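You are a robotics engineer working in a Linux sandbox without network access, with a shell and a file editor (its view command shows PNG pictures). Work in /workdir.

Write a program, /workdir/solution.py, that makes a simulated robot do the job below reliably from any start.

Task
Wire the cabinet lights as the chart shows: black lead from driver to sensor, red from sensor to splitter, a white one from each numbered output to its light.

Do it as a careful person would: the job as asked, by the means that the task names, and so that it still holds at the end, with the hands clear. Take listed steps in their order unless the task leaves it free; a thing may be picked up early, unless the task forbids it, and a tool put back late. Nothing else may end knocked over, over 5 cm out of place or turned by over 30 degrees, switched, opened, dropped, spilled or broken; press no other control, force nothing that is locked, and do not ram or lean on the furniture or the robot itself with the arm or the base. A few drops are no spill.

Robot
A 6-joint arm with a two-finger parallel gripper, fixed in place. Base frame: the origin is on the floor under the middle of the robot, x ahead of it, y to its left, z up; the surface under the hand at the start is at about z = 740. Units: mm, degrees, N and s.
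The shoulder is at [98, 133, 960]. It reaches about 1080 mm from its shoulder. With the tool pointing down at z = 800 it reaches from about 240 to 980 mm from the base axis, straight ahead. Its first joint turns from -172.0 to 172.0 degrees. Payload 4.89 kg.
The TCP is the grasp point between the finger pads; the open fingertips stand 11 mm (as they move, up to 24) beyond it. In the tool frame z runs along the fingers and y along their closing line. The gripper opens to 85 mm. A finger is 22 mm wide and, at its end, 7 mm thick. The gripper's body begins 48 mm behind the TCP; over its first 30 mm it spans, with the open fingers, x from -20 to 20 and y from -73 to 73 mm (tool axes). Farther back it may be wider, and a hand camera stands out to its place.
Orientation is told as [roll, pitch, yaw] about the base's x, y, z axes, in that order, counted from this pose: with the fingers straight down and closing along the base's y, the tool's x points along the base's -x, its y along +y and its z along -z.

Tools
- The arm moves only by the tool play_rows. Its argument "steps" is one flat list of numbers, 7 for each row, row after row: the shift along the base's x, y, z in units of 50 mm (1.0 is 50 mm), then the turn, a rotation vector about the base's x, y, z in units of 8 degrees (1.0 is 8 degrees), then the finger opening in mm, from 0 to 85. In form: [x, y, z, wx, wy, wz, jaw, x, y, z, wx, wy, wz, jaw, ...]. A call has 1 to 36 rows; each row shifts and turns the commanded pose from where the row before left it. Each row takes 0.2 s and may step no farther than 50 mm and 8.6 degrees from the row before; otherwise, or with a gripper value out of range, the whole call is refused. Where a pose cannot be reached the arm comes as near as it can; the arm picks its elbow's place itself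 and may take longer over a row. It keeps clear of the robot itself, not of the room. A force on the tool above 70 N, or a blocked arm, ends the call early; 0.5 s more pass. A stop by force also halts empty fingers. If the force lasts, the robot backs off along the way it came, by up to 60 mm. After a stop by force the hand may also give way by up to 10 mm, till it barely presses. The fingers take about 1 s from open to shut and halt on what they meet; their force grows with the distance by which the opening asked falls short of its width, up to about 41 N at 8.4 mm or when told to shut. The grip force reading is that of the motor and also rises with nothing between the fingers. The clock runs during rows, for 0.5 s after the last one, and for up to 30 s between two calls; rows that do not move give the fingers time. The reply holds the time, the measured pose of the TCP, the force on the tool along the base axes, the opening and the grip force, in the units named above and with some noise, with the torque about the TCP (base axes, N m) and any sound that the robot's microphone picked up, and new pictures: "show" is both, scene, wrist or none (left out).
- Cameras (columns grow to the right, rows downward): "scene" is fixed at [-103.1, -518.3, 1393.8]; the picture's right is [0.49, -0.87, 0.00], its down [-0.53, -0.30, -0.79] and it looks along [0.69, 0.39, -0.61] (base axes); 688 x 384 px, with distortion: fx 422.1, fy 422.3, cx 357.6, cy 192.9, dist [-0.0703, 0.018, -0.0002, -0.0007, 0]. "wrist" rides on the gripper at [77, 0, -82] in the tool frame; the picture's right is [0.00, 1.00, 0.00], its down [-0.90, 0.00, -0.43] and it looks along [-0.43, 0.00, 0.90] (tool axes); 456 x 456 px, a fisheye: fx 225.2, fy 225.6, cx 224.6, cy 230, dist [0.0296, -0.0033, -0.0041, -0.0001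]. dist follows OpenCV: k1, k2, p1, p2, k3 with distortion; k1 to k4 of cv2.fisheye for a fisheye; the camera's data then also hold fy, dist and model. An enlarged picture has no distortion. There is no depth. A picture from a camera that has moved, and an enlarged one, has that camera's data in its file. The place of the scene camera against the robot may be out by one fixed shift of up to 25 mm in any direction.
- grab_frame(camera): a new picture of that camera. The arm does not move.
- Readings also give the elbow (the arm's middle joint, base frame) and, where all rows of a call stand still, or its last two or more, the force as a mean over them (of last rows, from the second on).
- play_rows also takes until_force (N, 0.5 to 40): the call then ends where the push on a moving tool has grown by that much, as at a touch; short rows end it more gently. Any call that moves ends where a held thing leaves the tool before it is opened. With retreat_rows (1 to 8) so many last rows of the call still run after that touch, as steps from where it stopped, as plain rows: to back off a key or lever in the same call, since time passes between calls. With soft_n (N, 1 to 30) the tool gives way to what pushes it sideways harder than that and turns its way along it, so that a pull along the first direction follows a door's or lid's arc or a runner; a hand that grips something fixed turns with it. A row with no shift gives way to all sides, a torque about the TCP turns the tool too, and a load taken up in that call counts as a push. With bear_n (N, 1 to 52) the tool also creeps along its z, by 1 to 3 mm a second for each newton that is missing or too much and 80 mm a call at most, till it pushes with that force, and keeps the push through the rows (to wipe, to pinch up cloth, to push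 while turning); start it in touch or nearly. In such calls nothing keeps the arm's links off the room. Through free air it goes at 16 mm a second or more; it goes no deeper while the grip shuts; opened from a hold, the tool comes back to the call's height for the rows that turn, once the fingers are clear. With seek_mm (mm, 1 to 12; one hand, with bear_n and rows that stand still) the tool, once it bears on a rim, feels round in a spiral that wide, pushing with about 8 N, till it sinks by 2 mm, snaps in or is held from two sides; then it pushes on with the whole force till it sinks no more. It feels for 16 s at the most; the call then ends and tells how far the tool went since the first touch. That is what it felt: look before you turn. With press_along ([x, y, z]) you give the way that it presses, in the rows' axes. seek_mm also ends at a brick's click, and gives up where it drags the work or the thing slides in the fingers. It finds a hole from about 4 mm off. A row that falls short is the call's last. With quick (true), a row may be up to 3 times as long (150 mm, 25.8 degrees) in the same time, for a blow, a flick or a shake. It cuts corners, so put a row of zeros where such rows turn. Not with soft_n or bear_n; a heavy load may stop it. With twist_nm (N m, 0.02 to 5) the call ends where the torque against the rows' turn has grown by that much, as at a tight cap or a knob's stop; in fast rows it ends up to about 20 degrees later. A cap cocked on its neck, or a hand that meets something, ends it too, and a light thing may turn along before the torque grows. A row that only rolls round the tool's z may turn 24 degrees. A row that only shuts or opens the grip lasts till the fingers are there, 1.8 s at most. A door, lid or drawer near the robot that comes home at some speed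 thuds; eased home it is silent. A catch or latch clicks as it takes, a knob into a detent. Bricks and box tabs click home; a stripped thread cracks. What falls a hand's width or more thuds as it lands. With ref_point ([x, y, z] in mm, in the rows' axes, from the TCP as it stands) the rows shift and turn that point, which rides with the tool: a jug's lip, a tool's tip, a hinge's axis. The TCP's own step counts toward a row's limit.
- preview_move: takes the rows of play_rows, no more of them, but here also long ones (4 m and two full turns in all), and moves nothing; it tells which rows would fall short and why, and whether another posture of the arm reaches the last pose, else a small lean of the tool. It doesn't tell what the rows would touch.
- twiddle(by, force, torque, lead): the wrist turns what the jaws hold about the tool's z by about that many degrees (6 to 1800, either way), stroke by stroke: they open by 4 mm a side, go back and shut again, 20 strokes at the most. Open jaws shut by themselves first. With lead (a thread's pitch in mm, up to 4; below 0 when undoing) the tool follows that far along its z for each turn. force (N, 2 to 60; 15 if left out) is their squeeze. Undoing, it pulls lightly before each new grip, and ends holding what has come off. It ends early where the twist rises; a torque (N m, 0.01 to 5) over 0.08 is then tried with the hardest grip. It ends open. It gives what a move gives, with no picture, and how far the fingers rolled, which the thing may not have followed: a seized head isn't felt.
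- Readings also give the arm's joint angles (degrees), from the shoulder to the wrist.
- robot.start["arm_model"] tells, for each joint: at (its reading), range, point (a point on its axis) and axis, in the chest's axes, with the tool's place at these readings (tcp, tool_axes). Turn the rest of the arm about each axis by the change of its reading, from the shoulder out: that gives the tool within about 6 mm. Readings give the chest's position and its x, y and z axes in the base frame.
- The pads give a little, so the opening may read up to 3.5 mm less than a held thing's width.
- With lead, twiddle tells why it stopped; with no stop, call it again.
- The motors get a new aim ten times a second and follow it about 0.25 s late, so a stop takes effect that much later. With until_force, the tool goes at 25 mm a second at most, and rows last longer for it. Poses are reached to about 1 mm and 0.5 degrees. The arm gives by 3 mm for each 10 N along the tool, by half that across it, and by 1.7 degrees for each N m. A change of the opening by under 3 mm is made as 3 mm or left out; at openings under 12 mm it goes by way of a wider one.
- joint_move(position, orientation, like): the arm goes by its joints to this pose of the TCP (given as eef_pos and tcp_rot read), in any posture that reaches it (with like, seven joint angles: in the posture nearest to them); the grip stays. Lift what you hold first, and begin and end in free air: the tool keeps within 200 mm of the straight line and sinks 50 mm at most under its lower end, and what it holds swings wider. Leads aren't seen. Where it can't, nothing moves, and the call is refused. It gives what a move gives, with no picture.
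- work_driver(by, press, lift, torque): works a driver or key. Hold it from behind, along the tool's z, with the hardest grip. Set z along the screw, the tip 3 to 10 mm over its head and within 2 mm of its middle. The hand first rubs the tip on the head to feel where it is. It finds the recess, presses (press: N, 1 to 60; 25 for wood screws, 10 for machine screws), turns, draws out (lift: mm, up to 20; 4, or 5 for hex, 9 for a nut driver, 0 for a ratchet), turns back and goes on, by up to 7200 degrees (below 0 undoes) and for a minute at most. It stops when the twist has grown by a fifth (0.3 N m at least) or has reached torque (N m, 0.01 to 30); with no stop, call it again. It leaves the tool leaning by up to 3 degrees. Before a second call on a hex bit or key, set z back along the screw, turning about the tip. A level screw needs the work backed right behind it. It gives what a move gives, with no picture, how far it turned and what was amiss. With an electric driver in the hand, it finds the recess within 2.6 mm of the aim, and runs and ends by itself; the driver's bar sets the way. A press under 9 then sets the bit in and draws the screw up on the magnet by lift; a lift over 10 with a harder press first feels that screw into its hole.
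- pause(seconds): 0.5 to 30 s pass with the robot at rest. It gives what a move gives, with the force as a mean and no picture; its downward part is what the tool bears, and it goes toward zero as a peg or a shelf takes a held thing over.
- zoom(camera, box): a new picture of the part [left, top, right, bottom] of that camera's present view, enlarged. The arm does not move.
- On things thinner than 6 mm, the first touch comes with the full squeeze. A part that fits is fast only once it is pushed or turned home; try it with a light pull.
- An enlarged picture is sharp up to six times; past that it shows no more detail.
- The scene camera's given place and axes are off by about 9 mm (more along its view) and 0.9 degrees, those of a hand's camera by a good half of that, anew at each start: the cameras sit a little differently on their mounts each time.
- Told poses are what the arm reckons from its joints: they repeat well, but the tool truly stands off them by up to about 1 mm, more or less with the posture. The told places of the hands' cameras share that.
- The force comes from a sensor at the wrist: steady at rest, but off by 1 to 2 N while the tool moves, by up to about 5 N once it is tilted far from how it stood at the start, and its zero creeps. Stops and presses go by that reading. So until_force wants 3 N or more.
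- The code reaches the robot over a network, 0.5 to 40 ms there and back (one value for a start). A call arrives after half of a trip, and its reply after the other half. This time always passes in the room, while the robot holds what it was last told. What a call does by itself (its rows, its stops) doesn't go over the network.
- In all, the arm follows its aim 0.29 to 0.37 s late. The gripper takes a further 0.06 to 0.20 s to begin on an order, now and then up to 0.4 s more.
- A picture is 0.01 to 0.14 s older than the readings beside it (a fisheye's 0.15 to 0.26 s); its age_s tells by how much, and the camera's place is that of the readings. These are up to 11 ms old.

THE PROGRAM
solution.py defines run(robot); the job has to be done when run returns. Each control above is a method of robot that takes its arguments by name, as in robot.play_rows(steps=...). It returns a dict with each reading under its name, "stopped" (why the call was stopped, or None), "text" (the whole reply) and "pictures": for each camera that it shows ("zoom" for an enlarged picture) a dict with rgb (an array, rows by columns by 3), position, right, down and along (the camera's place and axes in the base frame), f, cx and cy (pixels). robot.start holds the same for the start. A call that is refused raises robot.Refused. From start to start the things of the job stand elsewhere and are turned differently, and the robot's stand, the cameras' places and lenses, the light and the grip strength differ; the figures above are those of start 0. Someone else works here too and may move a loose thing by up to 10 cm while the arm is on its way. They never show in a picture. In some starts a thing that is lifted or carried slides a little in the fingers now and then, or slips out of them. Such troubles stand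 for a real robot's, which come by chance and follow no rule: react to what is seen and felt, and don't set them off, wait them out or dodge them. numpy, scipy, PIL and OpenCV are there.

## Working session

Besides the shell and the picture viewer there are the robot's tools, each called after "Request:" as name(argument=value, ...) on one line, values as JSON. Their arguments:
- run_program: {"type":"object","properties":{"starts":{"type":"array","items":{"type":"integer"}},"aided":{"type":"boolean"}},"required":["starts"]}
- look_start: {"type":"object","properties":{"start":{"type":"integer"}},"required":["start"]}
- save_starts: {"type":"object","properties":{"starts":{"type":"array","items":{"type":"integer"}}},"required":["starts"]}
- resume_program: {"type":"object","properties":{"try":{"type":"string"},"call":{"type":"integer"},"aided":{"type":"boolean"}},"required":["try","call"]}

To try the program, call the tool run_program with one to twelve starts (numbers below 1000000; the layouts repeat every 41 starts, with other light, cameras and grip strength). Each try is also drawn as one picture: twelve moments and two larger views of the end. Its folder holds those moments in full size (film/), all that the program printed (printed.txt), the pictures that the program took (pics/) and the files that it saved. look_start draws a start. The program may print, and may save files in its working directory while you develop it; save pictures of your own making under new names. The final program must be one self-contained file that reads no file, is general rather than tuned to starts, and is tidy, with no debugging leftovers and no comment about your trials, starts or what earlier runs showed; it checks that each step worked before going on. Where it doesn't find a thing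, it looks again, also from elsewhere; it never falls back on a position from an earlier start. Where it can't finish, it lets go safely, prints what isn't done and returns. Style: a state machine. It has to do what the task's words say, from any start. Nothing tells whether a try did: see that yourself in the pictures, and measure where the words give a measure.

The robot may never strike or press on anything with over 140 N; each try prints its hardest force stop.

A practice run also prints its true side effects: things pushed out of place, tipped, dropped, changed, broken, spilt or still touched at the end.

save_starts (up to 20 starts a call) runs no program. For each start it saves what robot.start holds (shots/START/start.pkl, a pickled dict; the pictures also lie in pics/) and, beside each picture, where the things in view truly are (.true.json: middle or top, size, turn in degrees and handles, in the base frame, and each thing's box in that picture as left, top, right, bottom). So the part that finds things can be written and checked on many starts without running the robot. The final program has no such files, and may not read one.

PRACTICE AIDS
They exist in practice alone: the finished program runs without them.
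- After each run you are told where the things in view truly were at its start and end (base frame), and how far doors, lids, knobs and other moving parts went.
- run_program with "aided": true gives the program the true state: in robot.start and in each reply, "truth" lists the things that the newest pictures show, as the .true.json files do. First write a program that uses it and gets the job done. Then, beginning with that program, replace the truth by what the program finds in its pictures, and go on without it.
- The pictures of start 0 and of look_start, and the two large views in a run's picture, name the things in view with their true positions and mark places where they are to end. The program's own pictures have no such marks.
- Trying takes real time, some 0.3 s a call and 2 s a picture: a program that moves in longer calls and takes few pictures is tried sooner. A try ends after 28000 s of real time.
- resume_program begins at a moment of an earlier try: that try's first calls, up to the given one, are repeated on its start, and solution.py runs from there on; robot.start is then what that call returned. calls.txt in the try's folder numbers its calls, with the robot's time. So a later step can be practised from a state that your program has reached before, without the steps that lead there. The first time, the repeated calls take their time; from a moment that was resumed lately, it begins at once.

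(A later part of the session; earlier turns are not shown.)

```bash
cd /workdir && cat dev/steps.py; python dev/steps.py 1019:4,5,11,12 1013:1,2,3,13,14 1001:8,9
```

```text
import sys
exec(open('/workdir/dev/lib.py').read())
R={1001:(945,-202,-135),1004:(125,562,0),1007:(775,-512,180),1010:(725,-562,180),1013:(625,-562,180),1016:(675,-512,180),1019:(625,-562,180),1022:(592,-415,-135),1026:(512,775,-90),1030:(725,-662,180),1034:(775,-612,180),1038:(775,-562,180)}
def svs(n):
    F={int(f.split('/')[-1].split('_')[0]):f for f in glob.glob('/workdir/runs/030_start%d/pics/*_zoom.png'%n)}
    return [[F[k+i] for i in range(4)] for k in sorted(F) if all(k+i in F for i in range(4))]
if len(sys.argv)==1:
    for n in R:
        S=svs(n); c=[int(s[0].split('/')[-1].split('_')[0]) for s in S]; print(n,len(S),np.diff(c).tolist())
    sys.exit()
ims=[]
for a in sys.argv[1:]:
    n,rs=a.split(':'); n=int(n); x,y,h=R[n]; S=svs(n)
    o=np.array([x,y,0.])+12.5*unit(h+90.0); rail=Frame(o[0],o[1],h)
    for r in map(int,rs.split(',')):
        g=level_grid(np.arange(-130,800,1.6),np.arange(40,-280,-1.6),0.0)
        best=np.full(g.shape[:2],-1e9); out=np.zeros(g.shape,np.uint8)
        for f in S[r-1]:
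            j=json.load(open(f[:-3]+'json')); j['rgb']=blur(cv2.imread(f)[...,::-1].copy(),0.8)
            im,m=View.of(j).within(rail).sample(g); k=m>best; out[k]=im[k]; best[k]=m[k]
        cv2.putText(out,'%d R%d'%(n,r),(5,192),0,0.6,(255,0,0),2); ims.append(out)
save('v.png',tile(ims,3))
```

View /workdir/dev/v.png

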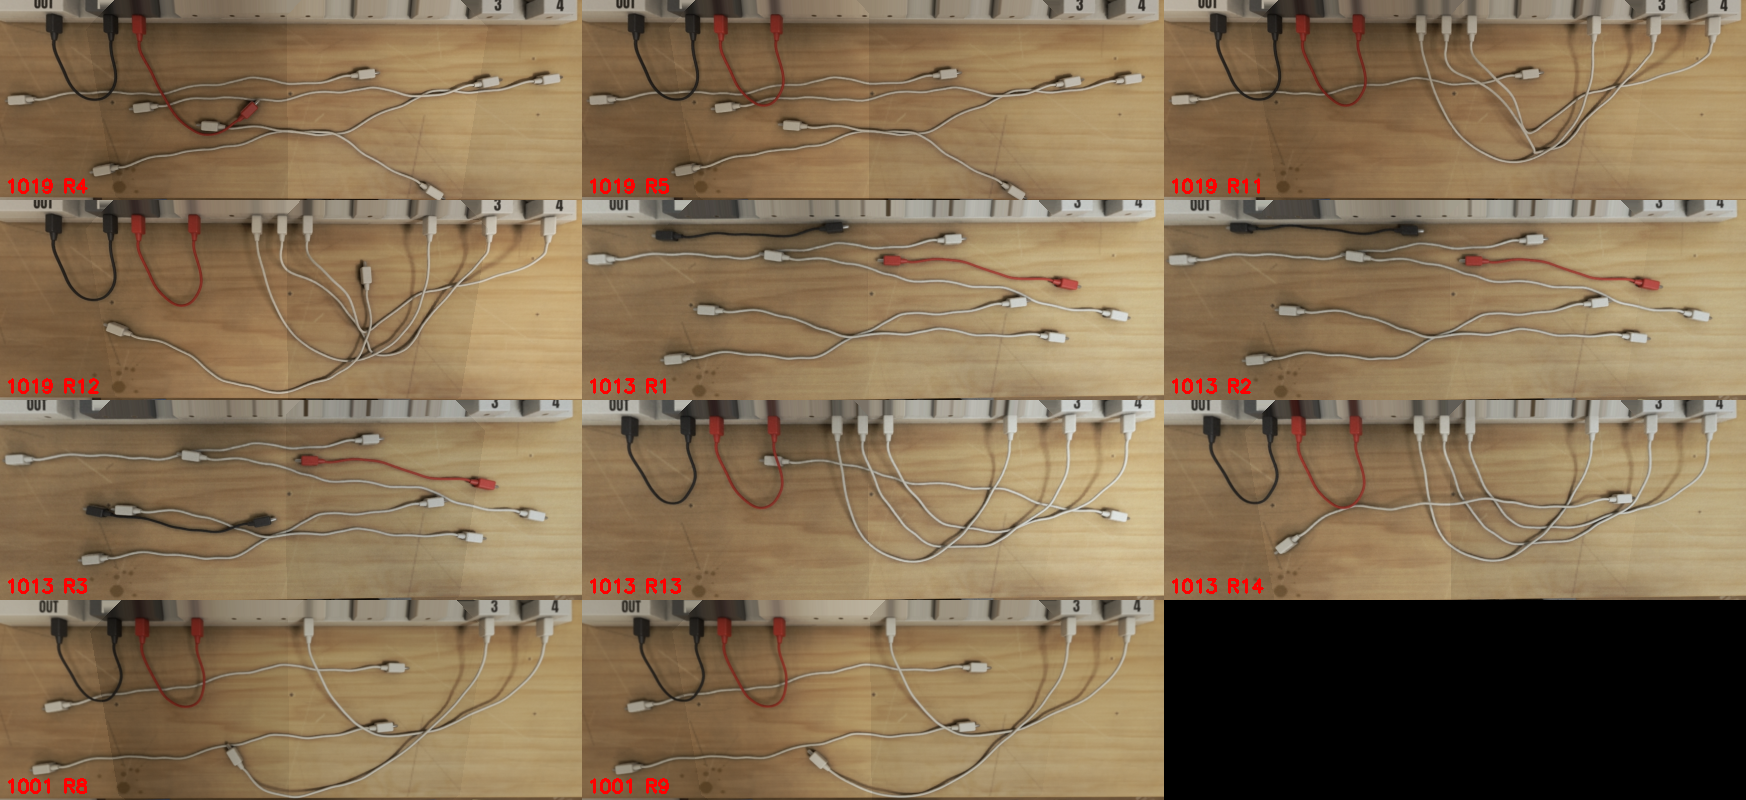

